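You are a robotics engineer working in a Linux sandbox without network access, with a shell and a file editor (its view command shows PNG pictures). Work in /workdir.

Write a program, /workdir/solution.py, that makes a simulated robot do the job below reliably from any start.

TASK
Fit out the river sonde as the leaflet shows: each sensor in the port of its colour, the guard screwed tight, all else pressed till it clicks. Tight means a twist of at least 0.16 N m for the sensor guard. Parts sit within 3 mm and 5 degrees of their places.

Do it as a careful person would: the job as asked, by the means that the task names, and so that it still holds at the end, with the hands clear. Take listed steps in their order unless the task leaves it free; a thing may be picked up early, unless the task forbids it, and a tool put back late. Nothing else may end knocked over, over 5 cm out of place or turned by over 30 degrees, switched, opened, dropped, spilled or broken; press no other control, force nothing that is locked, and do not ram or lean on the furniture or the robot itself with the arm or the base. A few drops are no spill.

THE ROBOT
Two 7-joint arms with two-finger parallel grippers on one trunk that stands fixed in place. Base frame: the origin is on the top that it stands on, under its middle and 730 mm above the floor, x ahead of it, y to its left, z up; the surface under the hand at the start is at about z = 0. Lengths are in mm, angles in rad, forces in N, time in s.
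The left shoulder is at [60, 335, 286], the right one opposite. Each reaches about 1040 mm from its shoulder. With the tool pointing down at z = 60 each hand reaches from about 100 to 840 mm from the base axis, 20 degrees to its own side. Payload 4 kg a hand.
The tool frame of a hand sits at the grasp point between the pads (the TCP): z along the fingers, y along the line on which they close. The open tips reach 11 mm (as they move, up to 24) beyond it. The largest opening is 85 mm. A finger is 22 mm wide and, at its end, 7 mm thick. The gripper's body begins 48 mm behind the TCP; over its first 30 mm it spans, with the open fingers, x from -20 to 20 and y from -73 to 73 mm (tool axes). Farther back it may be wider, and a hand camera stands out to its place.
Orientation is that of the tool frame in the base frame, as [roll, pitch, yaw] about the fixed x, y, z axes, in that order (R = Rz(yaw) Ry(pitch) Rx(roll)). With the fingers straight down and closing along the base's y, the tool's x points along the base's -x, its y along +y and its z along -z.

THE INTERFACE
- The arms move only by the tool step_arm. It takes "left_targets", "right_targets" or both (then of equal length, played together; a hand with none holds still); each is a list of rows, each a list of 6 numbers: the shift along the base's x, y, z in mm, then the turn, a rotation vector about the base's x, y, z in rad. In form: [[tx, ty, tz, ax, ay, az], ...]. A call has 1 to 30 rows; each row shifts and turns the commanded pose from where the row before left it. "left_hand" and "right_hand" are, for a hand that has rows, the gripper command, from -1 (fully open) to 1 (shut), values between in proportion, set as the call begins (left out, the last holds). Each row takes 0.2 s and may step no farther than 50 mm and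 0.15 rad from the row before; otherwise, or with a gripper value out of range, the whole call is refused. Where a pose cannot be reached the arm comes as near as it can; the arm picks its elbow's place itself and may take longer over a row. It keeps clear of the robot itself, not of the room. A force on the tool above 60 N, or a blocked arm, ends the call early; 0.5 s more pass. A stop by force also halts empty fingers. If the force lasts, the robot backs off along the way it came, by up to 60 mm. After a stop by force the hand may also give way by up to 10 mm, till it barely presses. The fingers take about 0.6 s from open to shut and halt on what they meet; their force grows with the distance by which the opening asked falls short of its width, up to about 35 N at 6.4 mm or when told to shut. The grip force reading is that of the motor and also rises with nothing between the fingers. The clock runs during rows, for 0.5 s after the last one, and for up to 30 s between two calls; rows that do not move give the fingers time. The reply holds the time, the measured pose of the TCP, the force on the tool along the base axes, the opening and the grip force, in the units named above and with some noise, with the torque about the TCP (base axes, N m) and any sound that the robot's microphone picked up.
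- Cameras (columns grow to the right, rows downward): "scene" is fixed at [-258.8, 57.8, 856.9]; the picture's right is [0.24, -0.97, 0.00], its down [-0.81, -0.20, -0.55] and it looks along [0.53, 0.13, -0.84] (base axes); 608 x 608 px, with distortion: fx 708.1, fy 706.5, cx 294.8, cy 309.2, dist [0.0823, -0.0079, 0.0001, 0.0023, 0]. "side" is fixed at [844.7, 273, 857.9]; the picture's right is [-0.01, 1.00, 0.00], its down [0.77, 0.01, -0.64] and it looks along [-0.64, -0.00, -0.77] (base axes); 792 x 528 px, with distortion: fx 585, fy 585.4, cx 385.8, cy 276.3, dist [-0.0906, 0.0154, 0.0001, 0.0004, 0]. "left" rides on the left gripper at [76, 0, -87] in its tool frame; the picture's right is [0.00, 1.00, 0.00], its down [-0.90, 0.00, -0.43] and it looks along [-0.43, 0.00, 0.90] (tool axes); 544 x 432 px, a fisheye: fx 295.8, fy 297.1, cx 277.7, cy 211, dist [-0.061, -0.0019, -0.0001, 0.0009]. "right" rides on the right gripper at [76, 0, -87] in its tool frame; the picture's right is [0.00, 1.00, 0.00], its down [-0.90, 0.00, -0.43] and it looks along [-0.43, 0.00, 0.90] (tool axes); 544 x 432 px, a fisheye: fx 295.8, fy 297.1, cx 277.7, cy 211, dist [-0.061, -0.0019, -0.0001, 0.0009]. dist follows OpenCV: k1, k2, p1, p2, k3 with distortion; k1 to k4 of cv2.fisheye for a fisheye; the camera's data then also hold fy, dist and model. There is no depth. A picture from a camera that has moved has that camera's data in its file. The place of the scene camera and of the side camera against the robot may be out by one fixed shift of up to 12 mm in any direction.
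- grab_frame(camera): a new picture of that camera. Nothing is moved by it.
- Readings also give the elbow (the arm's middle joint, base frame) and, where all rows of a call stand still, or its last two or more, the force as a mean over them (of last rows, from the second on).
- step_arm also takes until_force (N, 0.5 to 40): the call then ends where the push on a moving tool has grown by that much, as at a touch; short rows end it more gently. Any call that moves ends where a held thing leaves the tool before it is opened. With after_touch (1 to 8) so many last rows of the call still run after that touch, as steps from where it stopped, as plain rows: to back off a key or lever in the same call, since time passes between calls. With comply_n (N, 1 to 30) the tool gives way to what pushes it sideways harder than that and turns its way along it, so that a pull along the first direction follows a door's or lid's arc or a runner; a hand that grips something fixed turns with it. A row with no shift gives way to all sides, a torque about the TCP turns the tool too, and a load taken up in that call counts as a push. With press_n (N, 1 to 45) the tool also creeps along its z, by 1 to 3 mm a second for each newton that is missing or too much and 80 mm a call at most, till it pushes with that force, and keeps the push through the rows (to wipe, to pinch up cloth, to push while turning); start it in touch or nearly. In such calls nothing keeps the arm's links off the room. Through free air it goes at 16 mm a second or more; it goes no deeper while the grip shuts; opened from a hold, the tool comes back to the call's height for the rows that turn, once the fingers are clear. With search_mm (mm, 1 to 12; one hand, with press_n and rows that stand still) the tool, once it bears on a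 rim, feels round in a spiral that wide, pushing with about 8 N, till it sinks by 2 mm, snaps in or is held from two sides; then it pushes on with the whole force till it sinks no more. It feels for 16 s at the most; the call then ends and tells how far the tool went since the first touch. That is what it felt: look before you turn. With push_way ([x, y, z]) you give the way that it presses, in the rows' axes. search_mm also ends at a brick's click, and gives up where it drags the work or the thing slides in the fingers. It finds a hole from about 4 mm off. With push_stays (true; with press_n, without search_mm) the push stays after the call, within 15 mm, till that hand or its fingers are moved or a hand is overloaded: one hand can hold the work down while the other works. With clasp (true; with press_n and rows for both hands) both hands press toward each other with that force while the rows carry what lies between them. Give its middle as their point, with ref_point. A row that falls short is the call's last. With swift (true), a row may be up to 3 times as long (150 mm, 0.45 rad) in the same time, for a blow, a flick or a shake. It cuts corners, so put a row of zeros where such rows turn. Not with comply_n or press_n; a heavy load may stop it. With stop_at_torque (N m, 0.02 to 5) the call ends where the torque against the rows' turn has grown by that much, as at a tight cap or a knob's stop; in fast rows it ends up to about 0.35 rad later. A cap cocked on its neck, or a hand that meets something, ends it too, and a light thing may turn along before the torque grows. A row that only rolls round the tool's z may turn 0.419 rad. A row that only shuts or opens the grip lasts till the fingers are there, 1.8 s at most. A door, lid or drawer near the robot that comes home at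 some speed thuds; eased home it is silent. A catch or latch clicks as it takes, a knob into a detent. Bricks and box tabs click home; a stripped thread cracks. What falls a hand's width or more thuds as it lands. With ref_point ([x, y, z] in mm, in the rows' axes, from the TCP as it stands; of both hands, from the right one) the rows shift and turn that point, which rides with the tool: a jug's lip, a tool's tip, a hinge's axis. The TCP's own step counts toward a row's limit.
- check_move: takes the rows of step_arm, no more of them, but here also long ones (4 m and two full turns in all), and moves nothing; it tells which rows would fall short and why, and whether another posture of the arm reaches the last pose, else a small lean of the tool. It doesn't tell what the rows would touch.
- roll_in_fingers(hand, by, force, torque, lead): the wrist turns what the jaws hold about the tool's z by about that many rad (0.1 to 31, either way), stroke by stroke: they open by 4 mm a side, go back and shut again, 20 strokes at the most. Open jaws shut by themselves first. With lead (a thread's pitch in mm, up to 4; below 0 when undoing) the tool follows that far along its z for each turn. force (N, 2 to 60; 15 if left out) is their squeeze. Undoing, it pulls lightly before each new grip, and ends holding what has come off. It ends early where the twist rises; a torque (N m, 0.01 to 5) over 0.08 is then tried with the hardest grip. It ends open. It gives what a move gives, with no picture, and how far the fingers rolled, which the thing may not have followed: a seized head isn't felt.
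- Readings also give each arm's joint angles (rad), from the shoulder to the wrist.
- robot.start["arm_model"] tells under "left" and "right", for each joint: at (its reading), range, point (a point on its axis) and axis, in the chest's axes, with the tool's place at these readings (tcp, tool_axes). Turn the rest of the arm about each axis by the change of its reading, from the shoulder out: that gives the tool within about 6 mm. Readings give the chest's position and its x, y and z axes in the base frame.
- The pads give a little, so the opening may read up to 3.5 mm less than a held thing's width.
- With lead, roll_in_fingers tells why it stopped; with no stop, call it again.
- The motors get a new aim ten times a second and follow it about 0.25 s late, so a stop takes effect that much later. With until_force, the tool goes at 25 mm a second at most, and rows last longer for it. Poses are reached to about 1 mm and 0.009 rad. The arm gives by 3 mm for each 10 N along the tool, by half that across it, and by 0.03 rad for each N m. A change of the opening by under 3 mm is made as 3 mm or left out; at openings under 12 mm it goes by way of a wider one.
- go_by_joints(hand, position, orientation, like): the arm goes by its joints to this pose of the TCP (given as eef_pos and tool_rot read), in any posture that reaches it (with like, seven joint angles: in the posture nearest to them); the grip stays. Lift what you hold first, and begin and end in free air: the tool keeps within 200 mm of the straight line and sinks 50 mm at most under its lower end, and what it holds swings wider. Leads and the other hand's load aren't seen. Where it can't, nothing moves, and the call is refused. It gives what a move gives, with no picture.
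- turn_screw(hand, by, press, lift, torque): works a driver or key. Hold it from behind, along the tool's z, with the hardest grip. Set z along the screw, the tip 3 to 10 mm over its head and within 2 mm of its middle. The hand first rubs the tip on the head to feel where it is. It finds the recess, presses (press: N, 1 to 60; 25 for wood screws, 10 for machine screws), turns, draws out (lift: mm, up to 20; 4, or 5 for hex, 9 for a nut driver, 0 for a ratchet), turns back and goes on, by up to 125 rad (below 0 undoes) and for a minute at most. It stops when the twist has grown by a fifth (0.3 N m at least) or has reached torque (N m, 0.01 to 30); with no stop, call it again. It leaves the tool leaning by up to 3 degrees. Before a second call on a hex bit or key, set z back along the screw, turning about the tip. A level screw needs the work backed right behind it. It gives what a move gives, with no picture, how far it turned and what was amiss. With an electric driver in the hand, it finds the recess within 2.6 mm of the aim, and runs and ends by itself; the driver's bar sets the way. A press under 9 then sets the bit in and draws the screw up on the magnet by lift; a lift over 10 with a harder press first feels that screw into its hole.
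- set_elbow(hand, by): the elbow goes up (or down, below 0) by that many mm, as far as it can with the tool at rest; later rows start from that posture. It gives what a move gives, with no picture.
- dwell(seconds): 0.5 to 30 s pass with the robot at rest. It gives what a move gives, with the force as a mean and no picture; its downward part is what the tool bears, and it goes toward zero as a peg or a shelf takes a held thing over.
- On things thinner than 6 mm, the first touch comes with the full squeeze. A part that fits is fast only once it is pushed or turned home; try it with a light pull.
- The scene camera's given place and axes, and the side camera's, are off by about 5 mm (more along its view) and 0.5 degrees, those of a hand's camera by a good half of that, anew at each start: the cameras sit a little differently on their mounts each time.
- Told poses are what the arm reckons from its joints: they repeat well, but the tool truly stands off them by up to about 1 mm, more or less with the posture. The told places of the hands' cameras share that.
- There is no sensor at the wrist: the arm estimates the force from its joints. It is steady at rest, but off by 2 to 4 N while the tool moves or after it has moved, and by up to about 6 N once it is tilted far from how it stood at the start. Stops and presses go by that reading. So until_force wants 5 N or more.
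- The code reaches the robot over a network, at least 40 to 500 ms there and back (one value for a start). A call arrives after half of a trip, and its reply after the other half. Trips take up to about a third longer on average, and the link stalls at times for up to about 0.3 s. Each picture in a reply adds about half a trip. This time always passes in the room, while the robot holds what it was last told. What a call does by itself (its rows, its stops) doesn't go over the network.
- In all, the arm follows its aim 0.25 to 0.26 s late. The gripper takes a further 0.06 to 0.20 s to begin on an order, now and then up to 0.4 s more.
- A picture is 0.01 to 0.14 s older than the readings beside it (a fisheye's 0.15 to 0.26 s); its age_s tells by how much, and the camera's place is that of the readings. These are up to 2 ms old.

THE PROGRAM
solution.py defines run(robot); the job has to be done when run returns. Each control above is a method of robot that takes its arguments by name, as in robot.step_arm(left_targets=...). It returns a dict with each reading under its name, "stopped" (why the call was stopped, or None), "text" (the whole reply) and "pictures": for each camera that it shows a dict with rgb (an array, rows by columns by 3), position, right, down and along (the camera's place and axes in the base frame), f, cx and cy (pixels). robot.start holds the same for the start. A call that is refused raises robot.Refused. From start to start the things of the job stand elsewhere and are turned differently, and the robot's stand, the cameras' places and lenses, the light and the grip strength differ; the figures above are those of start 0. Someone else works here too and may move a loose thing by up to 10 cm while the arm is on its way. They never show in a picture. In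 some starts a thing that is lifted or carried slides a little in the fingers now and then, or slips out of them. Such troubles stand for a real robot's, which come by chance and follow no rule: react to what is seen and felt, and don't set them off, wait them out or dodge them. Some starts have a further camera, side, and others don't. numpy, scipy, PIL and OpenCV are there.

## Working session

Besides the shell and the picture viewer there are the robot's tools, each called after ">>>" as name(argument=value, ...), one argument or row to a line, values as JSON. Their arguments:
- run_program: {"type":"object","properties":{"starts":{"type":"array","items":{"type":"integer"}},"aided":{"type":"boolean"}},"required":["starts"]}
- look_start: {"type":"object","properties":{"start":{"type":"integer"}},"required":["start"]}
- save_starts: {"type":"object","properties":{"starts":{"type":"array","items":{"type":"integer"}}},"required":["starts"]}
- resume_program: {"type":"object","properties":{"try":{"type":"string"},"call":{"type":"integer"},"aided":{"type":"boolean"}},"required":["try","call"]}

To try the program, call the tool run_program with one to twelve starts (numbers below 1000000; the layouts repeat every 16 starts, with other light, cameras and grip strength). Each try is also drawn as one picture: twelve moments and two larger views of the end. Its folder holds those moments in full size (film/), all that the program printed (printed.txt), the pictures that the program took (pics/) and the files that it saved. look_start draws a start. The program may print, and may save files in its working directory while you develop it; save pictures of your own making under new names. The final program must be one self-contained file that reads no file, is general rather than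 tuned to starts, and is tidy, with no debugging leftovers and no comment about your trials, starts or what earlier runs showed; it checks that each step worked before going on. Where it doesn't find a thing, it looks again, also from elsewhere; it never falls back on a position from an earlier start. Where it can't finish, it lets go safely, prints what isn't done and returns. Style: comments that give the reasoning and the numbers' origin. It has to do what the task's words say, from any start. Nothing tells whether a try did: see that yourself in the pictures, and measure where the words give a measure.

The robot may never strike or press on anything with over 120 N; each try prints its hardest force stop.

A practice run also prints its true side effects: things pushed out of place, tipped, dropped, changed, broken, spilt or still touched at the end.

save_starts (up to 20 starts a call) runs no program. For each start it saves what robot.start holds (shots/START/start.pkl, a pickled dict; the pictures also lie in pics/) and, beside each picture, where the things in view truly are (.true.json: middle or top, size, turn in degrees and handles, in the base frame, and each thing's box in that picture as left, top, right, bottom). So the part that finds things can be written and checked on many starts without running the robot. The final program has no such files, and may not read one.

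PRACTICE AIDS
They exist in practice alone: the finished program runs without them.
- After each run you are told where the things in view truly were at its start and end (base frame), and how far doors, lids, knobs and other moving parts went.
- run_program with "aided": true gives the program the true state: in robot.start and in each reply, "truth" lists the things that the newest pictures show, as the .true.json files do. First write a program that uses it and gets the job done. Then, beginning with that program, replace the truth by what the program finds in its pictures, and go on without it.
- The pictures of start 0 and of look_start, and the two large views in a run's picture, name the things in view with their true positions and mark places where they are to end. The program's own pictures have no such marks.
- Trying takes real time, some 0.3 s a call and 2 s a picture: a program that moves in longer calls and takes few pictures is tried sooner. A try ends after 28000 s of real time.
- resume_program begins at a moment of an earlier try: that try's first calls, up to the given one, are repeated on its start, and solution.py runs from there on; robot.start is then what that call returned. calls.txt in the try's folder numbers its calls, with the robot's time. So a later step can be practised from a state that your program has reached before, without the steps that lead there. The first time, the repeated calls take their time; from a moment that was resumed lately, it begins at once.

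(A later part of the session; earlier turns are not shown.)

```bash
cd /workdir; sed -n 1,330p src/50_job.py
```

```text
# --------------------------------------------------------------------------
# Parts and grips. A hold is a part's pose in the tool's axes.
# --------------------------------------------------------------------------
# length, radius; where along it the pads take it and how far beyond the TCP that point then is;
# the openings before the grip and after letting go; the lift that frees it; the height
# of its base when put on, and on the way there, over all that is on the sonde by then.
Part = namedtuple("Part", "length radius grip_at pads wide release lift seat above")
PIN_SEAT = FACE_Z - PORT_DEPTH
GUARD_TOP_Z = GUARD_HOME_Z + GUARD_LEN
PARTS = {colour: Part(SENSOR_LEN, SENSOR_R, 68, 13, 32, 24, 120, PIN_SEAT, 180) for colour in COLOURS}
PARTS["wiper"] = Part(WIPER_LEN, HUB_R, 96, 13, 36, 30, 120, PIN_SEAT, 180)
PARTS["guard"] = Part(GUARD_LEN, GUARD_R, 61, 4, 85, 85, 150, GUARD_REST_Z, 205)
PARTS["sinker"] = Part(SINKER_H, SINKER_R, 16, 14.5, 85, 80, 110, GUARD_TOP_Z - SPIGOT_H, 230)
# How little it is liked, the hold, the width between the pads and the opening before it.
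Grip = namedtuple("Grip", "dislike hold width wide")
HOVER = 80.0      # the look before a grip is taken this far over it, clear of the tallest neighbour
FINGERTIPS = 24.0  # beyond the TCP when shut
# To be turned over, the sinker is held by its middle, this far beyond the TCP. The tool can then
# lean through a right angle, between these limits, with fingers and camera clear of the bench.
TUMBLE_AT, TUMBLE_LEANS = 16.0, np.linspace(-50, 40, 7) * DEG
# A hole takes a pin that is up to 1.4 mm off. After a miss the aim goes round in steps of
# 1.6 mm, first toward and from the camera, which is the way that it judges worst.
TAPS = 1.6 * np.array([(0, 0), (0, 0), (1, 0), (-1, 0), (0, 1), (0, -1), (2, 0), (-2, 0),
                       (1, 1), (-1, -1), (1, -1), (-1, 1), (3, 0), (-3, 0)])
ROUNDS = 16       # of seeking, taking and putting on, for one part
WORK_RADIUS = 490.0  # the parts are laid out within 390 mm of the sonde, and may be moved by 100
LEAST_SHARE = 0.6  # of an outline that has to lie on edges: a true fit has over 0.7, a false one up to 0.5
EXACT = 1e-3      # the spread of what a fit is not to change


def label(name):
    return name + " sensor" if name in COLOURS else name


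def tips_at(opening):
    """The fingertips draw back as they open."""
    return np.interp(opening, [30, 58, 85], [FINGERTIPS, 19.5, 11])


def finger_points(opening):
    """Points on the fingers, which are 22 mm wide and 7 thick, and on the links that spread out behind them."""
    profile = list(itertools.product((0, 7), (0, 8, 16, 24, 38))) + [(19, 45), (31, 52)]
    return np.array([(x, side * (opening / 2 + y), tips_at(opening) - z) for x in np.linspace(-11, 11, 5)
                     for side in (1, -1) for y, z in profile])


def tool_for(pose, hold):
    R = pose[1] @ hold[1].T
    return pose[0] - R @ hold[0], R


def raised(pose, mm):
    return pose[0] + mm * UP, pose[1]


def backed(pose, mm):
    return pose[0] - mm * pose[1][:, 2], pose[1]


def camera_on(target, distance, heading, lean):
    """The tool pose that shows a point in the clear middle of the picture, 12 degrees off the fingers."""
    R = tool_axes(heading, lean)
    return target - R @ (CAMERA + distance * np.array([-np.sin(12 * DEG), 0, np.cos(12 * DEG)])), R


def usual_grips(name, shifts=(0, -6, 6)):
    """The ways to take a part as it is laid out. The tool may lean, which widens the arm's reach,
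    and may stand off a sensor's middle, which keeps the fingers off its neighbours on the sonde."""
    part = PARTS[name]
    if name == "guard":
        # It lies when taken and stands when put on. With the camera toward the foot and
        # the fingers leaning that way too, the hand then stays over all loose things.
        ways = [(lean, 0, shift) for lean in (75, 60, 87) for shift in shifts]
    else:
        ways = [(lean, x, 0) for lean in (0, 15, -15, 30, -30) for x in ((0, 4, -4, 7, -7) if name in COLOURS else (0,))]
    for lean, x, shift in ways:
        # The brush points at the camera but for half a side of the sixteen-sided hub:
        # pads that take it by two corners let it roll.
        axes = tool_axes(np.pi * 17 / 16 if name == "wiper" else 0.0, lean * DEG).T
        hold = np.array([x, 0, part.pads]) - (part.grip_at + shift) * axes[:, 2], axes
        yield Grip(abs(abs(lean) - ways[0][0]) / 50 + abs(x) / 40 + abs(shift) / 20, hold, 2 * part.radius, part.wide)


def low_hold(name, along, aside, heading, lean, corner):
    """On a rod that lies along x: this corner of the fingertips goes to a point 1.5 mm over the bench."""
    R, rest = tool_axes(heading * DEG, lean * DEG), at_rest(name, ORIGIN, level(0.0))
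    point = np.array([along, aside, 1.5 - along_part(rest, along)[2]])
    return in_hand((point - R @ corner, R), (ORIGIN, pointing(level(0.0))))


def lying_grips(name, places, leans=(0,)):
    """Across a rod that lies. Leaning, the fingers hold it by a corner only, and often lose
    it. With the camera toward its top, the wrist ends near its stop when the rod is raised."""
    width = 2 * (SHAFT_R if name == "wiper" else SENSOR_R)
    return [Grip(k / 5 + abs(lean) / 12 + heading / 200,
                 low_hold(name, along, 0, heading, lean, [11 * np.sign(lean), 0, FINGERTIPS]), width, width + 12)
            for k, along in enumerate(places) for lean in leans for heading in (0, 180)]


def onward_grips(name, pose):
    """The grips from which a part can go on: to the sonde, or, if it is a rod
    that lies, to the other hand, for which its upper part has to stay free."""
    if name == "guard" or upright(pose):
        return list(usual_grips(name))
    return [] if name == "sinker" else lying_grips(name, (56, 46, 64) if name == "wiper" else (24, 30, 18))


def moving_grips(name, pose):
    """These and others, which only serve to move it."""
    if upright(pose):
        return onward_grips(name, pose)
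    if name == "sinker":
        return [Grip(abs(lean) / 50, end_for_end((TUMBLE_AT * UP - SINKER_H / 2 * axes[:, 2], axes), SINKER_H), 2 * SINKER_R, 85)
                for lean in (0, 20, -20, -40) for axes in [tool_axes(0.0, lean * DEG).T]]
    if name == "guard":
        grips = [grip._replace(wide=wide) for grip in usual_grips(name, (0, -20, 20, -46, 46)) for wide in (85, 68)]
        return grips + [grip._replace(hold=end_for_end(grip.hold, GUARD_LEN)) for grip in grips]
    grips = lying_grips(name, (46, 56, 66, 30, 14) if name == "wiper" else (40, 54, 26, 68, 16, 76), (0, -25, -45))
    if name in COLOURS:
        # Against a wall there is no room for a finger beside it, but there is at its ends. The
        # fingers then stand off from the wall, or also lean away from it and from what stands there.
        for heading, (side, lean) in itertools.product((90, -90), ((0, 0), (1, 0), (-1, 0), (1, 12), (-1, 12))):
            hold = low_hold(name, SENSOR_LEN / 2, -18 * side * np.sign(heading), heading, side * lean,
                            [11 * side, 0, tips_at(SENSOR_LEN)])
            grips.append(Grip(1 + lean / 12, hold, SENSOR_LEN, 85))
    return grips


def squared(hold):
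    """The pads centre a round part between them and lay it along them, whatever was seen."""
    base, axes = hold
    axis = unit(axes[:, 2] * [1, 0, 1])
    return base * [1, 0, 1], spin(np.cross(axes[:, 2], axis)) @ axes


def at_rest(name, middle, axis, support=0.0):
    """The pose of a part that rests on a level support, as near to this middle and axis as can be."""
    part = PARTS[name]
    if name == "sinker":
        axis, z = np.sign(axis[2]) * UP, SINKER_H / 2
    else:
        slope = WIPER_SLOPE * (name == "wiper")
        axis, z = unit(level(bearing(axis)) + slope * UP), part.radius - slope * (BRUSH_LOW - WIPER_LEN / 2)
    return at_height(middle, support + z) - part.length / 2 * axis, pointing(axis)


def settled(name, pose):
    """A fit is good to about 3 mm and 3 degrees. A part that is nearly
    upright, or nearly at rest on something level, is taken to be just that."""
    middle, axis = along_part(pose, PARTS[name].length / 2), pose[1][:, 2]
    for support in (0.0, PLATE_Z, HOLDER_Z):
        rest = at_rest(name, middle, axis, support)
        if abs(along_part(rest, PARTS[name].length / 2)[2] - middle[2]) < 4.5 and rest[1][:, 2] @ axis > np.cos(5 * DEG):
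            return rest
    axis = UP if axis[2] > np.cos(5 * DEG) else axis
    return middle - PARTS[name].length / 2 * axis, pointing(axis)


def tumbling(middle, heading, z, leans):
    """The tool's poses as it leans round the sinker's middle at this height."""
    return [(at_height(middle, z) - TUMBLE_AT * R[:, 2], R) for R in (tool_axes(heading, lean) for lean in leans)]


# --------------------------------------------------------------------------
# The job.
# --------------------------------------------------------------------------
class Job:
    def __init__(self, robot):
        self.room, readings = Room(), dict(robot.start)
        self.arms = right, left = [Arm(robot, side, self.room, readings) for side in ("right", "left")]
        right.other, left.other = left, right
        self.arm = right          # the one at work; the other is parked meanwhile
        self.giver = None         # unless it holds a part out to it
        self.random = np.random.default_rng(0)
        self.views = []           # from the last look round
        self.sonde = None
        self.holder, self.slots = None, []
        self.loose = {}           # the poses of the loose parts, as far as they are known
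        self.last_seen = {}       # the places at which to look for them first
        self.astray = set()       # the parts that have been in a hand, and so may now lie anyhow
        self.in_vain = []         # places at which the part next in turn could not be got
        self.misses = []          # tool poses at which the last tries at a grip failed
        self.grip = None          # on the part in the hand, with the hold as it was at first
        self.hold = None          # as it is now
        self.source = None        # the pose in which that part was found
        self.placed, self.done = [], []

    # ---- Looking round ----------------------------------------------------

    def use(self, arm):
        if arm.other is not self.giver:
            arm.other.park()
        self.arm = arm

    def look_at(self, arm, target, distance, leans=(0, 15, -15), unlike=()):
        """A picture of a point, with nothing in the way and from a side other than those of the given views."""
        self.use(arm)
        tools = [camera_on(target, distance, heading * DEG, lean * DEG) for lean in leans for heading in range(0, 360, 20)]
        rays = np.array([unit(p + R @ CAMERA - target) for p, R in tools])[:, None] * np.arange(25, distance, 15)[:, None]
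        hidden = (self.room.distance(target + rays) < 3).any(-1)
        extra = [0.2 * (k // 18) + sum(max(R[:, 1] @ view.tool[1][:, 1] + 0.3, 0) for view in unlike)
                 for k, (_, R) in enumerate(tools)]
        arm.go_to_best([[tool] for tool in tools], extra + 2.0 * hidden, opening=85, hand=OPEN_HAND)
        return arm.look()

    def views_of(self, target, distance=380, count=2, leans=(0, 15, -15)):
        """More pictures of a point, by the arm on its side or else by the other."""
        views = []
        for arm in sorted(self.arms, key=lambda arm: np.linalg.norm(arm.chain.shoulder - target)
                          - 150 * (arm is self.arm)):
            try:
                while len(views) < count:
                    views.append(self.masked(self.look_at(arm, target, distance, leans, unlike=views)))
            except Trouble:
                pass
        return views

    def masked(self, view):
        """The view with the trunk and the leaflet's drawings struck off it."""
        for a, b, radius in TRUNK:
            for centre in np.linspace(a, b, int(np.linalg.norm(np.subtract(b, a)) / radius) + 2):
                view.hide_ball(centre, radius + 8)
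        if self.room.leaflet is not None:
            foot, inward = self.room.leaflet
            slope = np.linspace(-4, LEAFLET_H + 5, 8)[:, None] * (UP + LEAFLET_LEAN * inward)
            strips = np.linspace(-1, 1, 11)[:, None] * (LEAFLET_W / 2 + 6) * np.cross(UP, inward)
            for a, b in zip(strips, strips[1:]):
                view.hide(foot + np.vstack([slope + a, slope + b]))
        return view

    def first_look(self):
        """Finds what is fixed or tall, the sonde and the leaflet, from well over both."""
        for arm in self.arms:
            arm.move(at_height(arm.aim[0], max(arm.aim[0][2], LEAFLET_H + 85)), opening=85)
        # The cameras face each other across the space that both arms can reach.
        lookouts = [camera_on(np.array([260, y, 0.0]), 450, heading * DEG, -10 * DEG)
                    for y, heading in ((-175, 90), (265, -90))]
        waiting = dict(zip(self.arms, lookouts))
        for arm in self.arms * 2:
            if arm in waiting and arm.by_joints(arm.chain.posture(*waiting[arm])):
                del waiting[arm]
        views = [self.masked(arm.look()) for arm in self.arms]
        for x, y in ((300, 0), (350, 200), (350, -200), (450, 0), (None, None)):
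            score, sonde = search_sonde(Area(views))
            if score > 0.3:
                score, leaflet = search_leaflet(Area(views, cell=4), sonde[1])
                if score > 0.45:
                    break
            if x is None:
                raise Trouble("the sonde and its leaflet were not found")
            views += self.views_of(np.array([x, y, 0.0]), 480)
        self.room.leaflet, self.room.bench = leaflet, (sonde[0], level(sonde[1]))
        self.note_sonde(sonde)
        return views

    def note_sonde(self, sonde):
        self.sonde = middle, angle = sonde
        self.room.things.update(
            sonde=Body(middle, angle, 0, GUARD_R, FACE_Z), plate=Body(middle, angle, PLATE_HALF, 0, PLATE_Z),
            clamp=Body(middle, angle, 0, CLAMP_R, CLAMP_Z),
            lug=Body(middle - LUG_REACH / 2 * level(angle + np.pi / 2), angle, (9, LUG_REACH / 2), 0, CLAMP_Z))

    def measure_sonde(self, arm):
        """Each arm measures the ports for itself, while none is covered yet."""
        views = []
        for _ in range(3):
            for distance, leans in ((280, (0, -15)), (175, (0, 15)), (175, (0, 15)), (175, (25, 10))):
                views.append(self.look_at(arm, self.sonde[0], distance, leans, unlike=views[-3:]))
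            arm.mount = np.zeros(6)
            score, sonde = search_sonde(Area(views[-4:], self.sonde[0][:2], 20, 25, cell=1))
            if score > 0.25 and calibrate(arm, views[-4:], sonde) > 0.7:
                self.note_sonde(arm.sonde)
                return views
        raise Trouble("the ports could not be measured")

    def note(self, name, pose):
        part, axis = PARTS[name], pose[1][:, 2]
        base, top = pose[0], along_part(pose, part.length)
        if name == "wiper" and upright(pose):
            top = top + (BRUSH_REACH - HUB_R) * pose[1][:, 0]
        height = max(base[2], top[2]) + part.radius * np.hypot(axis[0], axis[1])
        # Rounded ends, set in a little, cover square ones well enough.
        half = max(np.linalg.norm((top - base)[:2]) / 2 - 0.6 * part.radius * np.hypot(axis[0], axis[1]), 0)
        self.room.things[name] = Body((base + top) / 2, bearing(top - base), (half, 0), part.radius, height)
        if name not in self.placed:
            self.loose[name], self.last_seen[name] = pose, at_height(base + top, 0) / 2

    def take_stock(self, views):
        """Notes the parts that these views show as they were laid out. It takes
        a better match to move a thing that is known than to find one that isn't."""
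        self.views = [self.masked(view) for view in views]
        area = Area(self.views, self.sonde[0][:2], WORK_RADIUS)
        away = np.linalg.norm((area.points - self.sonde[0])[..., :2], axis=-1)
        area.free &= (away > CLAMP_R) & (away < WORK_RADIUS)
        score, holder = search_holder(area, [name not in self.astray for name in self.slots] or [True] * 5)
        print("stock holder", round(score, 2), holder[0].round())
        missing = not self.slots or any(name not in self.loose and name not in self.astray for name in self.slots)
        if score > (0.4 if missing else 0.6):
            self.holder, self.slots = holder, self.slots or sort_sensors(area, holder) + ["wiper"]
            self.room.things["holder"] = Body(*holder, HOLDER_HALF, 0, HOLDER_Z)
            for k, name in enumerate(self.slots):
                if name not in self.astray:
                    self.note(name, (slot(holder, k), spin(UP * (holder[1] + np.pi / 2))))
        for name, search in (("guard", search_guard), ("sinker", search_sinker)):
            if name not in self.astray:
                score, pose = search(area)
                print("stock", name, round(score, 2), pose[0].round())
                if score > (0.6 if name in self.loose else 0.36):
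                    self.note(name, right_way_round(views, pose) if name == "guard" else pose)

    def seek(self, name):
        """Looks for a part where it was last seen, then over the whole bench. Whatever
        has twice been taken for it in vain is left out of every other search."""
        middle, views = at_height(self.sonde[0], 0), []
        places = [self.last_seen[name]] if name in self.last_seen else []
        places += [middle + [x, y, 0] for x, y in ((0, 0), (0, -260), (0, 260), (160, 60), (-130, 0))]
        decoys = [a for a, b in itertools.combinations(self.in_vain, 2)
                  if np.linalg.norm(a - b) < 20 and len(self.in_vain) % 2 == 0]
        for place in places:
            new = self.views_of(place, count=3 if name in self.astray else 2)
            for view, decoy in itertools.product(new, decoys):
                view.hide_ball(decoy, 40)
            views += new
            if new:
                self.take_stock(views)
                if name in self.astray:
                    self.find_fallen(name, new, place)
            if name in self.loose or name in self.placed:
```

```bash
cd /workdir; sed -n 331,640p src/50_job.py
```

```text
                return
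        self.in_vain.clear()
        raise Trouble("the %s is nowhere to be seen" % label(name))

    def find_fallen(self, name, views, place):
        """Takes a close look at up to three things round this place that may be the part."""
        part, seat = PARTS[name], self.seat(self.arm, name, 0.0)
        holes = [seat]
        if name in COLOURS:
            holes += [self.seat(self.arm, colour, 0.0) for colour in COLOURS]
            holes += [(slot(self.holder, k), np.eye(3)) for k in range(4)]
        for _ in range(3):
            score, pose = search_fallen(views, name, part.length, place, 220, holes)
            middle = along_part(pose, part.length / 2)
            print("far", name, round(score, 2), middle.round())
            if score < 0.25:      # about the best that the bare bench gives
                return
            close = self.views_of(middle, 210, 3, (25, 10))
            if len(close) > 1:
                score, pose = search_fallen(close, name, part.length, middle, 25, [pose] + holes)
                guesses = [pose]
                if name == "sinker":
                    guesses.append(at_rest(name, along_part(pose, SINKER_H / 2), UP))
                    guesses += [end_for_end(guess, SINKER_H) for guess in guesses]
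                fits = [fit_part(name, close, guess, along_part(guess, part.length / 2), guess[1],
                                 [3, 3, 3, 5 * DEG, 5 * DEG, EXACT], (12, 6, 3, 2) if name == "guard" else (4, 3, 2))
                        for guess in guesses]
                share, pose, _ = max(fits, key=lambda f: f[0])
                print("near", name, round(score, 2), np.round([f[0] for f in fits], 2), along_part(pose, part.length / 2).round(1), pose[1][:, 2].round(2))
                if share > LEAST_SHARE:
                    pose = settled(name, right_way_round(close, pose) if name == "guard" else pose)
                    if name != "wiper" and upright(pose) and np.linalg.norm(pose[0] - seat[0]) < 4.5:
                        self.placed.append(name)      # it has dropped into its place
                    return self.note(name, pose)
            for view in views:
                view.hide_ball(middle, 35)

    def sight(self, name, view):
        """A part's exact pose, if it is still about where it was last seen."""
        pose, part = self.loose[name], PARTS[name]
        middle = along_part(pose, part.length / 2)
        area = Area([view], middle[:2], 18, part.length if name == "guard" else 32, cell=2 if name == "guard" else 1)
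        if name == "wiper" and upright(pose):
            guesses = [search_wiper(area, pose[0][2])[1]]
        elif name == "guard" and name not in self.astray:
            # From one side only, its shadow and its windows blur where it ends.
            pose = search_guard(area)[1]
            guesses = [at_rest(name, along_part(pose, GUARD_LEN / 2 + shift), spin(UP * turn * DEG) @ pose[1][:, 2])
                       for shift in (0, 9, -9, 18, -18) for turn in (0, 4, -4)]
        elif name in COLOURS and upright(pose) or name not in self.astray:
            # A round part keeps the turn that it was given, as the plan goes by that.
            found = search_sensor(area, name, pose[0][2]) if name in COLOURS else search_sinker(area)
            guesses = [(found[1][0], pose[1]), pose]
        else:
            # What lies may have rolled on a little.
            guesses = [(pose[0] + roll * pose[1][:, 1], pose[1]) for roll in (0, 7, -7, 14, -14, 21, -21)]
        share, pose = max((self.refit(name, view, guess, 6, (14, 8, 4, 2) if name == "guard" else (6, 3, 2)) for guess in guesses),
                          key=lambda f: f[0])
        print("sight", name, 1, round(share, 2), pose[0].round(1))
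        if share < LEAST_SHARE:
            raise Trouble("the %s is not where it was" % label(name))
        if name == "guard" and not upright(pose):
            pose = right_way_round([view], pose)
        self.note(name, pose)
        return pose

    @staticmethod
    def refit(name, view, pose, spread, reaches):
        """One view tells a part's place and turn, given its height and slope."""
        return fit_part(name, [view], pose, along_part(pose, PARTS[name].grip_at), np.eye(3),
                        [spread, spread, EXACT, EXACT, EXACT, 0.12], reaches)[:2]

    # ---- Taking a part ----------------------------------------------------

    def squeeze_cost(self, tools, openings, name, slack=0.0):
        """What it counts against tool poses that their fingers come near other things."""
        fingers = np.vstack([finger_points(opening) for opening in openings])
        points = np.array([p + fingers @ R.T for p, R in tools])
        gap = self.room.distance(points, ignore=(name, "bench")).min(-1) + slack
        return np.where((gap > 1.2) & (points[..., 2].min(-1) > 0), np.clip(5 - gap, 0, None) / 4, np.inf)

    def seat(self, arm, name, angle):
        return at_height(port(arm.sonde, name), PARTS[name].seat), spin(UP * (arm.sonde[1] + angle))

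    def ways_on(self, arm, name, hold):
        """Turns of the part on the sonde, the tool's poses for each, and what speaks against them."""
        part = PARTS[name]
        angles = [0.0] if name == "wiper" else np.arange(0, 360, 15) * DEG
        tools = [tool_for(self.seat(arm, name, angle), hold) for angle in angles]
        options = [[raised(tool, part.above - part.seat), tool, backed(tool, 70)] for tool in tools]
        return angles, options, self.squeeze_cost(tools, [part.release], name)

    def rating(self, name):
        """A rod that has fallen may lie in a tight spot, where the hand has no room to spare."""
        lies = PARTS[name].radius <= HUB_R and name in self.astray and not upright(self.loose.get(name, self.source))
        return dict(ignore=(name,), hand=SHUT_HAND if lies else HAND)

    def overlap(self, name, pose):
        """How far a part in this pose seems to reach into other things, the room being known to a few mm only."""
        spine = np.linspace(pose[0], along_part(pose, PARTS[name].length), 12)[1:]
        return max(PARTS[name].radius - self.room.distance(spine, (name, "bench")).min(), 0)

    def takings(self, arm, name, poses, onward):
        """The ways for an arm to take the part in any of these poses, if need be so that it
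        can go onward: (cost, index of the pose, grip, the tool's poses, extra cost)."""
        part, ways = PARTS[name], []
        slack = min(self.overlap(name, poses[0]), 4) * (name != "guard" and not upright(poses[0]))
        for grip in (onward_grips if onward else moving_grips)(name, poses[0]):
            tools = [tool_for(pose, grip.hold) for pose in poses]
            slopes = np.abs([R[2, 1] for _, R in tools])
            extra = (grip.dislike + np.where(slopes < 0.3, 2 * slopes, np.inf)
                     + self.squeeze_cost(tools, (grip.wide, grip.width), name, slack)
                     + self.squeeze_cost([raised(tool, HOVER) for tool in tools], [85], name)
                     + [2 * sum(np.linalg.norm(p - q) < 10 and abs(R[:, 1] @ S[:, 1]) > 0.9 for q, S in self.misses)
                        for p, R in tools])
            if onward and (name == "guard" or upright(poses[0])) and np.isfinite(extra).any():
                _, options, against = self.ways_on(arm, name, grip.hold)
                extra += (arm.rate(options, ignore=(name,))[0] + against).min()
            ways += [(k, grip, [raised(tool, HOVER), tool, raised(tool, part.lift)], extra[k])
                     for k, tool in enumerate(tools) if np.isfinite(extra[k])]
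        costs = arm.rate([way[2] for way in ways], **self.rating(name))[0] if ways else []
        return [(cost + way[3], *way) for cost, way in zip(costs, ways) if np.isfinite(cost)]

    def ease(self, name, poses, onward):
        """For each pose, the cost of the best way to take the part there; 10 if there is none."""
        costs = np.full(len(poses), 10.0)
        for arm in self.arms:
            for cost, k, *_ in self.takings(arm, name, poses, onward):
                costs[k] = min(costs[k], cost)
        return costs

    def go_by_best_arm(self, name, plans, opening):
        """Travels to the start of the best of each arm's ways, as `takings` lists them, and returns that way."""
        for arm in sorted(filter(plans.get, plans), key=lambda arm: min(way[0] for way in plans[arm]) + 0.4 * (arm is not self.arm)):
            *_, options, extra = zip(*plans[arm])
            try:
                self.use(arm)
                return plans[arm][arm.go_to_best(options, np.array(extra), opening, other_q=arm.other.q, **self.rating(name))]
            except Trouble:
                pass
        return None

    def approach(self, name):
        """Picks an arm and a grip and goes over the part. Returns the grip, the turn of a round
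        part, and whether it can go onward from there or has to be set aside first."""
        pose, arms = self.loose[name], [self.giver.other] if self.giver else self.arms
        turns = spin(np.arange(0, 1 if name == "wiper" and upright(pose) else 360, 15)[:, None] * DEG * UP)
        poses = [(pose[0], pose[1] @ turn) for turn in turns]
        for onward in (True,) if self.giver else (True, False):
            way = self.go_by_best_arm(name, {arm: self.takings(arm, name, poses, onward) for arm in arms}, 85)
            if way:
                return way[2], turns[way[1]], onward
        raise NoGrip("neither arm can take the %s" % label(name))

    def drags(self, name):
        """Each arm's ways to draw a part under the shut fingertips, listed as `takings` does.
        A rod that lies would roll if drawn sideways, so it goes along itself only."""
        part, pose = PARTS[name], self.loose[name]
        middle, axis = along_part(pose, part.length / 2), pose[1][:, 2]
        shifts, ends = [], []
        for way in level(bearing(axis) + np.arange(0, 360, 45 if name == "sinker" else 180) * DEG):
            for mm in range(20, 141, 20):
                if self.overlap(name, (pose[0] + mm * way, pose[1])) > self.overlap(name, pose) + 2:
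                    break
                shifts.append(mm * way)
                ends.append(at_rest(name, middle + mm * way, axis))
        if name == "sinker":
            crests = [middle + SINKER_H / 2 * UP]
        else:
            # The guard is closed at its ends only, and the wiper has its brush at one.
            crests = [along_part(pose, mm) + (SHAFT_R if name == "wiper" else part.radius) * UP
                      for mm in ((14, 110) if name == "guard" else (16, 44, 72))]
        slack, ways, tools = min(self.overlap(name, pose), 4) * (name != "sinker"), [], []
        for crest, heading in itertools.product(crests, np.arange(0, 360, 20) * DEG):
            # To keep off a wall, the tips may press with any point that is 3 mm within their edge.
            R, spots = tool_axes(bearing(axis) + heading), patch((0, 4, -4, 8, -8), (0, 4, -4))
            choice = [(crest - R @ (spot + FINGERTIPS * UP), R) for spot in spots]
            tools.append(choice[np.argmin(self.squeeze_cost(choice, [0], name, slack) + np.abs(spots).sum(1) / 16)])
        for shift, end, gain in zip(shifts, ends, self.ease(name, ends, False) if ends else []):
            paths = [[(p + share * shift, R) for share in np.linspace(0, 1, 5)] for p, R in tools]
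            tight = self.squeeze_cost(sum(paths, []), [0], name, slack).reshape(len(paths), -1).max(1)
            ways += [(end, [raised(path[0], HOVER)] + path, gain + np.linalg.norm(shift) / 200 + cost)
                     for path, cost in zip(paths, tight) if np.isfinite(cost)]
        rated = {arm: arm.rate([way[1] for way in ways], **self.rating(name))[0] if ways else [] for arm in self.arms}
        return {arm: [(cost + way[2], *way) for cost, way in zip(costs, ways) if np.isfinite(cost)] for arm, costs in rated.items()}

    def drag(self, name):
        """Draws a part out of a tight spot; the pads hold better than the bench."""
        way = self.go_by_best_arm(name, self.drags(name), 0)
        if not way:
            raise Trouble("the %s is out of reach" % label(name))
        arm, (_, end, (hover, start, *_, stop), _) = self.arm, way
        arm.settle(*hover)
        # On a rod that slopes, the fingertips' upper edge touches early.
        early = 5 + 13 * abs(self.loose[name][1][2, 2]) * (name != "sinker")
        if not arm.reach(arm.aim[0] - (HOVER - early) * UP) or not arm.creep(arm.aim[0] - (early + 7) * UP, 6, 1):
            raise Trouble("the fingers missed the %s" % label(name))
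        print("drag", name, start[0].round(), stop[0].round(), arm.pose[0])
        arm.move(arm.aim[0] + stop[0] - start[0], mm=4, press_n=8)
        arm.move(*raised(arm.aim, HOVER), mm=10)
        self.note(name, end)
        self.misses.clear()

    def grasp(self, name):
        """Shuts a hand on a part; says whether it can go onward in that grip."""
        for _ in range(4):
            grip, turn, onward = self.approach(name)
            arm, planned, views = self.arm, self.loose[name], [self.arm.look()]
            self.misses.append(raised(arm.pose, -HOVER))      # until the grip has worked
            pose = self.sight(name, views[0])
            # The plan leaves each joint at least 3 degrees.
            if angle_between(planned[1], pose[1]) < 3 * DEG and np.linalg.norm(pose[0] - planned[0]) < 15:
                break
            self.misses.pop()
        tool = tool_for((pose[0], pose[1] @ turn), grip.hold)
        # Someone may move it until the last moment, and a closer look is a better one, though the fingers hide more.
        arm.move(*raised(tool, 55 if name == "guard" else 38), opening=grip.wide)
        views.append(arm.look())
        share, pose = self.refit(name, views[1], pose, 2, (4, 3, 2))
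        print("close", name, arm.side, round(share, 2), onward, round(grip.dislike, 2), grip.width)
        if share < 0.75 * LEAST_SHARE or name == "guard" and not upright(pose) and right_way_round(views, pose) is not pose:
            raise Trouble("the %s is not as it seemed" % label(name))
        pose = pose[0], pose[1] @ turn
        tool = tool_for(pose, grip.hold)
        arm.settle(at_height(tool[0], arm.pose[0][2]), tool[1])
        if not arm.reach(arm.aim[0] + tool[0] - arm.pose[0]):
            raise Trouble("the fingers met something on their way to the %s" % label(name))
        arm.settle(*tool)
        hold = in_hand(arm.pose, pose)
        self.source, self.grip = pose, grip._replace(hold=hold if grip.width == SENSOR_LEN else squared(hold))
        arm.grip(0)
        if not self.holding():
            raise Trouble("the fingers missed the %s" % label(name))
        self.carry(name, self.grip.hold)
        self.astray.add(name)
        del self.loose[name], self.room.things[name], self.in_vain[:]
        return onward

    def lift(self, name):
        self.arm.move(self.arm.aim[0] + PARTS[name].lift * UP, mm=15)
        self.check_hold(name)
        self.misses.clear()

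    def hand_over(self, name):
        """Holds a rod upright in mid-air, where the other hand takes it as it would from the holder."""
        giver, taker, kept = self.arm, self.arm.other, (self.grip, self.hold, self.source)
        side = np.sign(taker.chain.shoulder[1])
        tools = [tool_for((np.array([x, y, z]), spin(UP * angle * DEG)), self.hold)
                 for x in (270, 350, 430) for y in (-90, 0, 90) for z in (210, 300) for angle in range(0, 360, 20)]
        # The giver should point at the taker, so that it stays out of its way; chance varies a second try.
        giver.go_to_best([[tool, backed(tool, 90)] for tool in tools],
                         [1 - side * R[1, 2] + p[2] / 200 for p, R in tools] + self.random.uniform(0, 0.6, len(tools)))
        self.check_hold(name)
        base, axes = in_room(giver.pose, self.hold)
        self.note(name, (base + taker.sonde[0] - giver.sonde[0], axes))
        self.giver = giver
        try:
            self.grasp(name)
        except Trouble:
            del self.loose[name], self.room.things[name]
            self.arm, (self.grip, self.hold, self.source) = giver, kept
            taker.grip(max(taker.opening, PARTS[name].wide))
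            taker.move(*raised(taker.aim, 0 if taker.parked else HOVER))
            taker.park()
            raise
        finally:
            self.giver = None
        self.source = slot(self.holder, self.slots.index(name)), self.source[1]
        giver.grip(kept[0].wide)
        giver.hand = OPEN_HAND
        giver.move(*backed(giver.aim, 90))
        giver.park()
        self.check_hold(name)

    def carry(self, name, hold):
        """Notes a hold, and the balls that cover the part in it."""
        part, self.hold = PARTS[name], hold
        inset = min(0.8 * part.radius, part.length / 2)
        along = np.linspace(inset, part.length - inset, int(part.length / part.radius) + 1)[:, None]
        self.arm.hand = np.vstack([HAND, np.c_[along_part(hold, along), np.full(len(along), part.radius + 4)]])

    def holding(self):
        """The pads give by up to 3.5 mm, and they reach 3 mm into the guard's windows."""
        return -7 < self.arm.opening - self.grip.width < 3

    def check_hold(self, name):
        if not self.holding():
            raise Trouble("the %s slipped out of the fingers" % label(name))

    def measure_hold(self, name, knocked):
        """Sees how the part now sits. One camera hardly tells a slide from a tilt, but
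        left to itself a part only slides downward; a knock on its end tilts it too."""
        view = self.arm.look()
        self.check_hold(name)
        pose, (tcp, tool) = in_room(view.tool, self.grip.hold), view.tool
        axes = np.array([np.cross(tool[:, 1], pose[1][:, 2]), tool[:, 1], pose[1][:, 2]]).T
        pads = tcp + PARTS[name].pads * tool[:, 2]
        pivot = pads + (pose[0] - pads) @ axes[:, 0] * axes[:, 0]
        if name == "guard":
            # It was lifted lying, so down was across it, and a pad may sit in a window.
            spread, reaches = [3, 1.5, 3, EXACT, 5 * DEG, EXACT], (16, 8, 4, 2)
        else:
            spread, reaches = [0.3, 0.4, 3, EXACT, (5 if knocked else 1) * DEG, 0.3 if name == "wiper" else EXACT], (5, 3, 2)
        fits = []
        for slide in (0, -4, 4, -8, 8):
            guess = pose[0] + slide * axes[:, 2], pose[1]
            if name == "wiper":
                guess = guess[0], pose[1] @ spin(UP * brush_turn(view, guess))
            share, found, x = fit_part(name, [view], guess, pivot, axes, spread, reaches, held=True)
            fits.append((share - 0.01 * abs(slide + x[2]), found, x + [0, 0, slide, 0, 0, 0]))
```

```bash
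cd /workdir; sed -n 641,920p src/50_job.py
```

```text
        share, found, x = max(fits, key=lambda f: f[0])
        print("hold", name, round(share, 2), x[:3].round(1), (x[3:] / DEG).round(1))
        if share > 0.25:
            hold = in_hand(view.tool, found)
            self.carry(name, hold if name == "guard" else squared(hold))
        elif name == "guard":
            raise Trouble("the guard has shifted in the fingers")

    # ---- Setting it down --------------------------------------------------

    def set_down(self, name, poses, against=0.0, then=lambda tool: []):
        """Lowers the held part into the handiest of these poses, from which the tool can go on as `then` says."""
        arm, lift, tools = self.arm, PARTS[name].lift, [tool_for(pose, self.hold) for pose in poses]
        k = arm.go_to_best([[raised(tool, lift), tool] + then(tool) for tool in tools], against)
        arm.settle(*raised(tools[k], lift))
        arm.reach(arm.aim[0] + tools[k][0] - arm.pose[0])
        self.note(name, poses[k])
        return poses[k]

    def let_go(self, opening):
        self.arm.grip(opening)
        self.hold, self.arm.hand = None, OPEN_HAND

    def leave(self, opening):
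        self.let_go(opening)
        self.arm.move(*backed(self.arm.aim, 70))

    def bare_spots(self):
        """Places near the sonde where the bench was seen to be plain for 45 mm all round
        and nothing tall is near, and what speaks against each."""
        area = Area(self.views, self.sonde[0][:2], 300, 48, cell=3)
        plain = area.layer(lambda rgb: 1 - np.linalg.norm(grain(rgb), axis=-1), 0.0)
        plain = cv2.erode(cv2.GaussianBlur(plain, (0, 0), 1), cv2.getStructuringElement(cv2.MORPH_ELLIPSE, (31, 31)))
        spots, plain = area.points[16::16, 16::16].reshape(-1, 3), plain[16::16, 16::16].ravel()
        gap = self.room.distance(spots, ("bench",))
        # An arm is handiest some 420 mm from its shoulder's column.
        reach = np.linalg.norm((spots - self.arm.chain.shoulder)[:, :2], axis=1)
        cost = (4 * np.clip(0.7 - plain, 0, None) + np.clip(110 - gap, 0, None) / 30 + np.abs(reach - 420) / 200
                + np.linalg.norm(spots - self.sonde[0], axis=1) / 300 + 5 * (spots[:, 0] < 150) + 10 * (gap < 55))
        best = np.argsort(cost)[:30]
        print("spots", spots[best[:4], :2].round().tolist(), plain[best[::5]].round(2), cost[best[::5]].round(1))
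        return spots[best], cost[best]

    def set_aside(self, name):
        """Moves the held part to a bare spot, and leaves it so that it can then be taken and put on."""
        spots, costs = self.bare_spots()
        angles = np.arange(0, 360, 30) * DEG
        against = np.repeat(costs, len(angles))
        if name == "sinker" and not upright(self.source):
            return self.turn_over(spots, angles, against)
        poses = [at_rest(name, spot, level(angle) + UP) for spot in spots for angle in angles]
        if name == "sinker":
            poses = [(base, axes @ spin(UP * angle)) for (base, axes), angle in zip(poses, itertools.cycle(angles))]
        self.set_down(name, poses, against + self.ease(name, poses, True))
        self.leave(self.grip.wide)

    def turn_over(self, spots, angles, against):
        """Tumbles the sinker upright by way of its rim. Before each quarter turn the
        fingers open just enough to swing back round it, so it can't roll away."""
        def swing(tool):
            return tumbling(tool[0] + TUMBLE_AT * tool[1][:, 2], bearing(tool[1][:, 1]) - np.pi / 2, SINKER_H / 2,
                            TUMBLE_LEANS[[2, 0, 3, 6]])

        poses = [end_for_end((spot, spin(UP * angle)), SINKER_H) for spot in spots for angle in angles]
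        arm, middle = self.arm, self.set_down("sinker", poses, against, swing)[0]
        heading = bearing(arm.pose[1][:, 1]) - np.pi / 2
        lean = np.arcsin(arm.pose[1][:, 2] @ level(heading))
        del self.loose["sinker"]
        for start, end in ((SINKER_H / 2, SINKER_R), (SINKER_R, SINKER_H / 2)):
            self.let_go(2 * SINKER_R + 8)
            arm.glide(tumbling(middle, heading, start + 0.5, np.linspace(lean, TUMBLE_LEANS[0], 7)))
            arm.settle(*tumbling(middle, heading, start + 0.5, TUMBLE_LEANS[:1])[0])
            arm.grip(0)
            self.check_hold("sinker")
            # Its edge swings round at 32 mm from its middle.
            arm.glide(tumbling(middle, heading, 40, TUMBLE_LEANS))
            lean = TUMBLE_LEANS[-1]
            arm.reach(arm.aim[0] + tumbling(middle, heading, end + 0.5, [lean])[0][0] - arm.pose[0])
        self.note("sinker", at_rest("sinker", middle, UP))
        self.leave(85)

    # ---- Putting it on ----------------------------------------------------

    def base_z(self):
        return in_room(self.arm.pose, self.hold)[0][2]

    def down_to(self, z):
        """The aim that brings the part's base straight down to this height."""
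        return self.arm.aim[0] + (z - self.base_z()) * UP

    def tap(self, name, angle, offset):
        """Lowers the part gently onto its place, `offset` aside, and says whether it went in."""
        arm, part = self.arm, PARTS[name]
        base, axes = self.seat(arm, name, angle)
        side = arm.pose[1][:, 1]
        base = base + offset[0] * np.cross(side, UP) + offset[1] * side
        # A part that misses is stopped on the rim, this far over its seat.
        rim = SPIGOT_H if name == "sinker" else FACE_Z - part.seat
        arm.settle(*tool_for((at_height(base, part.above), axes), self.hold))
        if arm.reach(self.down_to(part.seat + rim + 7)):
            arm.settle(*tool_for((at_height(base, part.seat + rim + 7), axes), self.hold))
            arm.creep(self.down_to(part.seat - 12), 5.5, 1)
        print("touch", name, round(self.base_z() - part.seat, 1), offset, arm.clicked)
        self.check_hold(name)
        return arm.clicked or self.base_z() < part.seat + 0.55 * rim

    def put_on(self, name):
        arm, part = self.arm, PARTS[name]
        angles, options, against = self.ways_on(arm, name, self.hold)
        angle = angles[arm.go_to_best(options, np.minimum(against, 5))]
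        arm.clicked = False
        for k, offset in enumerate(TAPS):
            self.measure_hold(name, knocked=k > 0)
            if self.tap(name, angle, offset):
                break
            arm.move(self.down_to(part.above), mm=15)
        else:
            raise Trouble("the %s does not go in" % label(name))
        self.placed.append(name)
        # The weakest grip passes on about 25 N; a stiffer catch is pressed from above.
        if name != "guard" and not arm.clicked:
            arm.creep(self.down_to(part.seat - 8), 20, 1)
            print("push", name, round(self.base_z() - part.seat, 1), arm.clicked)
        self.note(name, self.seat(arm, name, angle))
        self.leave(part.release)

    def press(self, name):
        """Presses a part that stands in its place with the shut fingertips."""
        top = PARTS[name].seat + PARTS[name].length + FINGERTIPS
        arm = self.over(name, top + 8, 0)
        arm.creep(arm.aim[0] - 30 * UP, 36, 1)
        proud = arm.pose[0][2] - top
        print("press", name, round(proud, 1), arm.clicked)
        arm.move(*raised(arm.aim, 60))
        if proud < -5:
            self.placed.remove(name)
            del self.room.things[name]
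            raise Trouble("the %s is not in its place" % label(name))
        # No catch takes over 30 N, so one that is silent now and lets the part sit flush had clicked before.
        if not arm.clicked and abs(proud) > 0.9:
            raise Trouble("the %s does not click" % label(name))

    def over(self, name, z, opening):
        """Brings a hand straight down over a part on the sonde, to this height."""
        for arm in (self.arm, self.arm.other):
            tools = [(at_height(port(arm.sonde, name), z), tool_axes(heading * DEG)) for heading in range(0, 360, 15)]
            options = [[raised(tool, 70), tool] for tool in tools]
            cost, postures = arm.rate(options, ignore=(name,))
            if np.isfinite(cost.min()):
                break
        self.use(arm)
        # The wrist may have to roll both ways, so its last joint should be near its middle.
        tool = tools[arm.go_to_best(options, np.abs(postures[:, 6]) / 2, opening=opening, ignore=(name,))]
        if not arm.reach(arm.aim[0] + tool[0] - arm.pose[0]):
            raise Trouble("the fingers met the %s too soon" % label(name))
        arm.settle(*tool)
        return arm

    def guard_height(self):
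        """Where the guard's foot is on the sonde, from its outline."""
        pose = at_height(self.arm.sonde[0], (GUARD_REST_Z + GUARD_HOME_Z) / 2), np.eye(3)
        share, pose, _ = fit_part("guard", [self.arm.look()], pose, pose[0], np.eye(3),
                                  [0.3, 0.3, 6, EXACT, EXACT, EXACT], (8, 4, 2))
        print("guard", round(share, 2), pose[0].round(1))
        return pose[0][2] if share > 0.25 else np.inf

    def screw(self):
        """Takes the guard by its top band from above and screws it down."""
        arm = self.over("guard", GUARD_REST_Z + GUARD_LEN - 1, 85)
        # One call rolls some two and a half turns, and the thread has three.
        for _ in range(3):
            reply = arm.call("roll_in_fingers", hand=arm.side, by=31, torque=0.25, lead=THREAD_PITCH)
            arm.aim = arm.pose
            print("roll", reply["stopped"])
            if reply["stopped"]:
                break
        else:
            raise Trouble("the guard turns without coming tight")
        # A last twist, well over the 0.16 N m asked, makes sure. The open hand first gets room for it.
        if arm.chain.high[6] - arm.chain.signs[6] * arm.q[6] < 0.6:
            arm.step([[0, 0, 0, 0, 0, 0.1]] * 6, opening=85)
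        arm.grip(0)
        reply = arm.step([[0, 0, 0, 0, 0, -0.02]] * 25, stop_at_torque=0.5)
        print("tight", reply["stopped"], reply[arm.side + "_ft_torque"])
        arm.grip(85)
        arm.move(*raised(arm.aim, 75))
        if not reply["stopped"] or self.guard_height() > GUARD_HOME_Z + 3:
            raise Trouble("the guard does not come tight on the sonde's shoulder")

    # ---- The whole ----------------------------------------------------------

    def back_off(self, name):
        """After a trouble: straight up into free air, and whatever is still held goes back."""
        arm = self.arm
        if name in self.loose:
            self.in_vain.append(along_part(self.loose.pop(name), PARTS[name].length / 2))
        if self.hold is not None and not self.holding():
            base = in_room(arm.pose, self.hold)[0]
            self.hold, arm.hand, self.last_seen[name] = None, OPEN_HAND, at_height(base, 0)
            # Over a hole the wiper may well have dropped straight in, and it shows little from afar there.
            for hole in (self.source, self.seat(arm, name, 0.0)):
                if name == "wiper" and upright(hole) and np.linalg.norm((base - hole[0])[:2]) < 10:
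                    self.note(name, hole)
        if self.hold is None:
            arm.grip(max(arm.opening, PARTS[name].release))
        arm.move(at_height(arm.pose[0], max(arm.pose[0][2], 290)), mm=15)
        if self.hold is not None:
            turns = spin(np.arange(0, 360 if upright(self.source) else 1, 30)[:, None] * DEG * UP)
            self.set_down(name, [(self.source[0], self.source[1] @ turn) for turn in turns])
            self.leave(self.grip.wide)

    def advance(self, name):
        """Takes a part as far as one grip can, and says whether it is then fitted."""
        if name not in self.placed and name not in self.loose:
            self.seek(name)
        if name not in self.placed:
            onward = self.grasp(name)
            self.lift(name)
            if not onward:
                self.set_aside(name)
                return False
            if name != "guard" and not upright(self.source):
                self.hand_over(name)
            self.put_on(name)
        if name == "guard":
            self.screw()
        elif not self.arm.clicked:
            self.press(name)
        self.arm.clicked = self.arm.other.clicked = False
        return True

    def attempt(self, name):
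        troubled = False
        for _ in range(ROUNDS):
            try:
                if troubled:
                    self.back_off(name)
                troubled = False
                if self.advance(name):
                    return self.done.append(name)
            except Trouble as trouble:
                print("Trouble:", trouble)
                troubled = True
        self.give_up(name)
        raise Trouble("the %s could not be fitted" % label(name))

    def give_up(self, name):
        """Leaves the hand empty and clear. A part that can't go back is lowered onto what is beneath it."""
        try:
            self.back_off(name)
        except Trouble:
            if self.hold is not None:
                self.arm.creep(self.down_to(0))
                self.let_go(self.grip.wide)
                self.arm.move(*raised(self.arm.aim, 100))

    def work(self):
        views = self.first_look()
        for arm in self.arms[::-1]:
            views += self.measure_sonde(arm)
        self.take_stock(views)
        for name in PARTS:
            self.attempt(name)
        self.arm.move(*raised(self.arm.aim, 60))


def run(robot):
    job = Job(robot)
    try:
        job.work()
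    except Trouble as trouble:
        print("Stopped:", trouble)
    left = [label(name) for name in PARTS if name not in job.done]
    print("Not fitted: " + ", ".join(left) if left else "The sonde is fitted out.")
```

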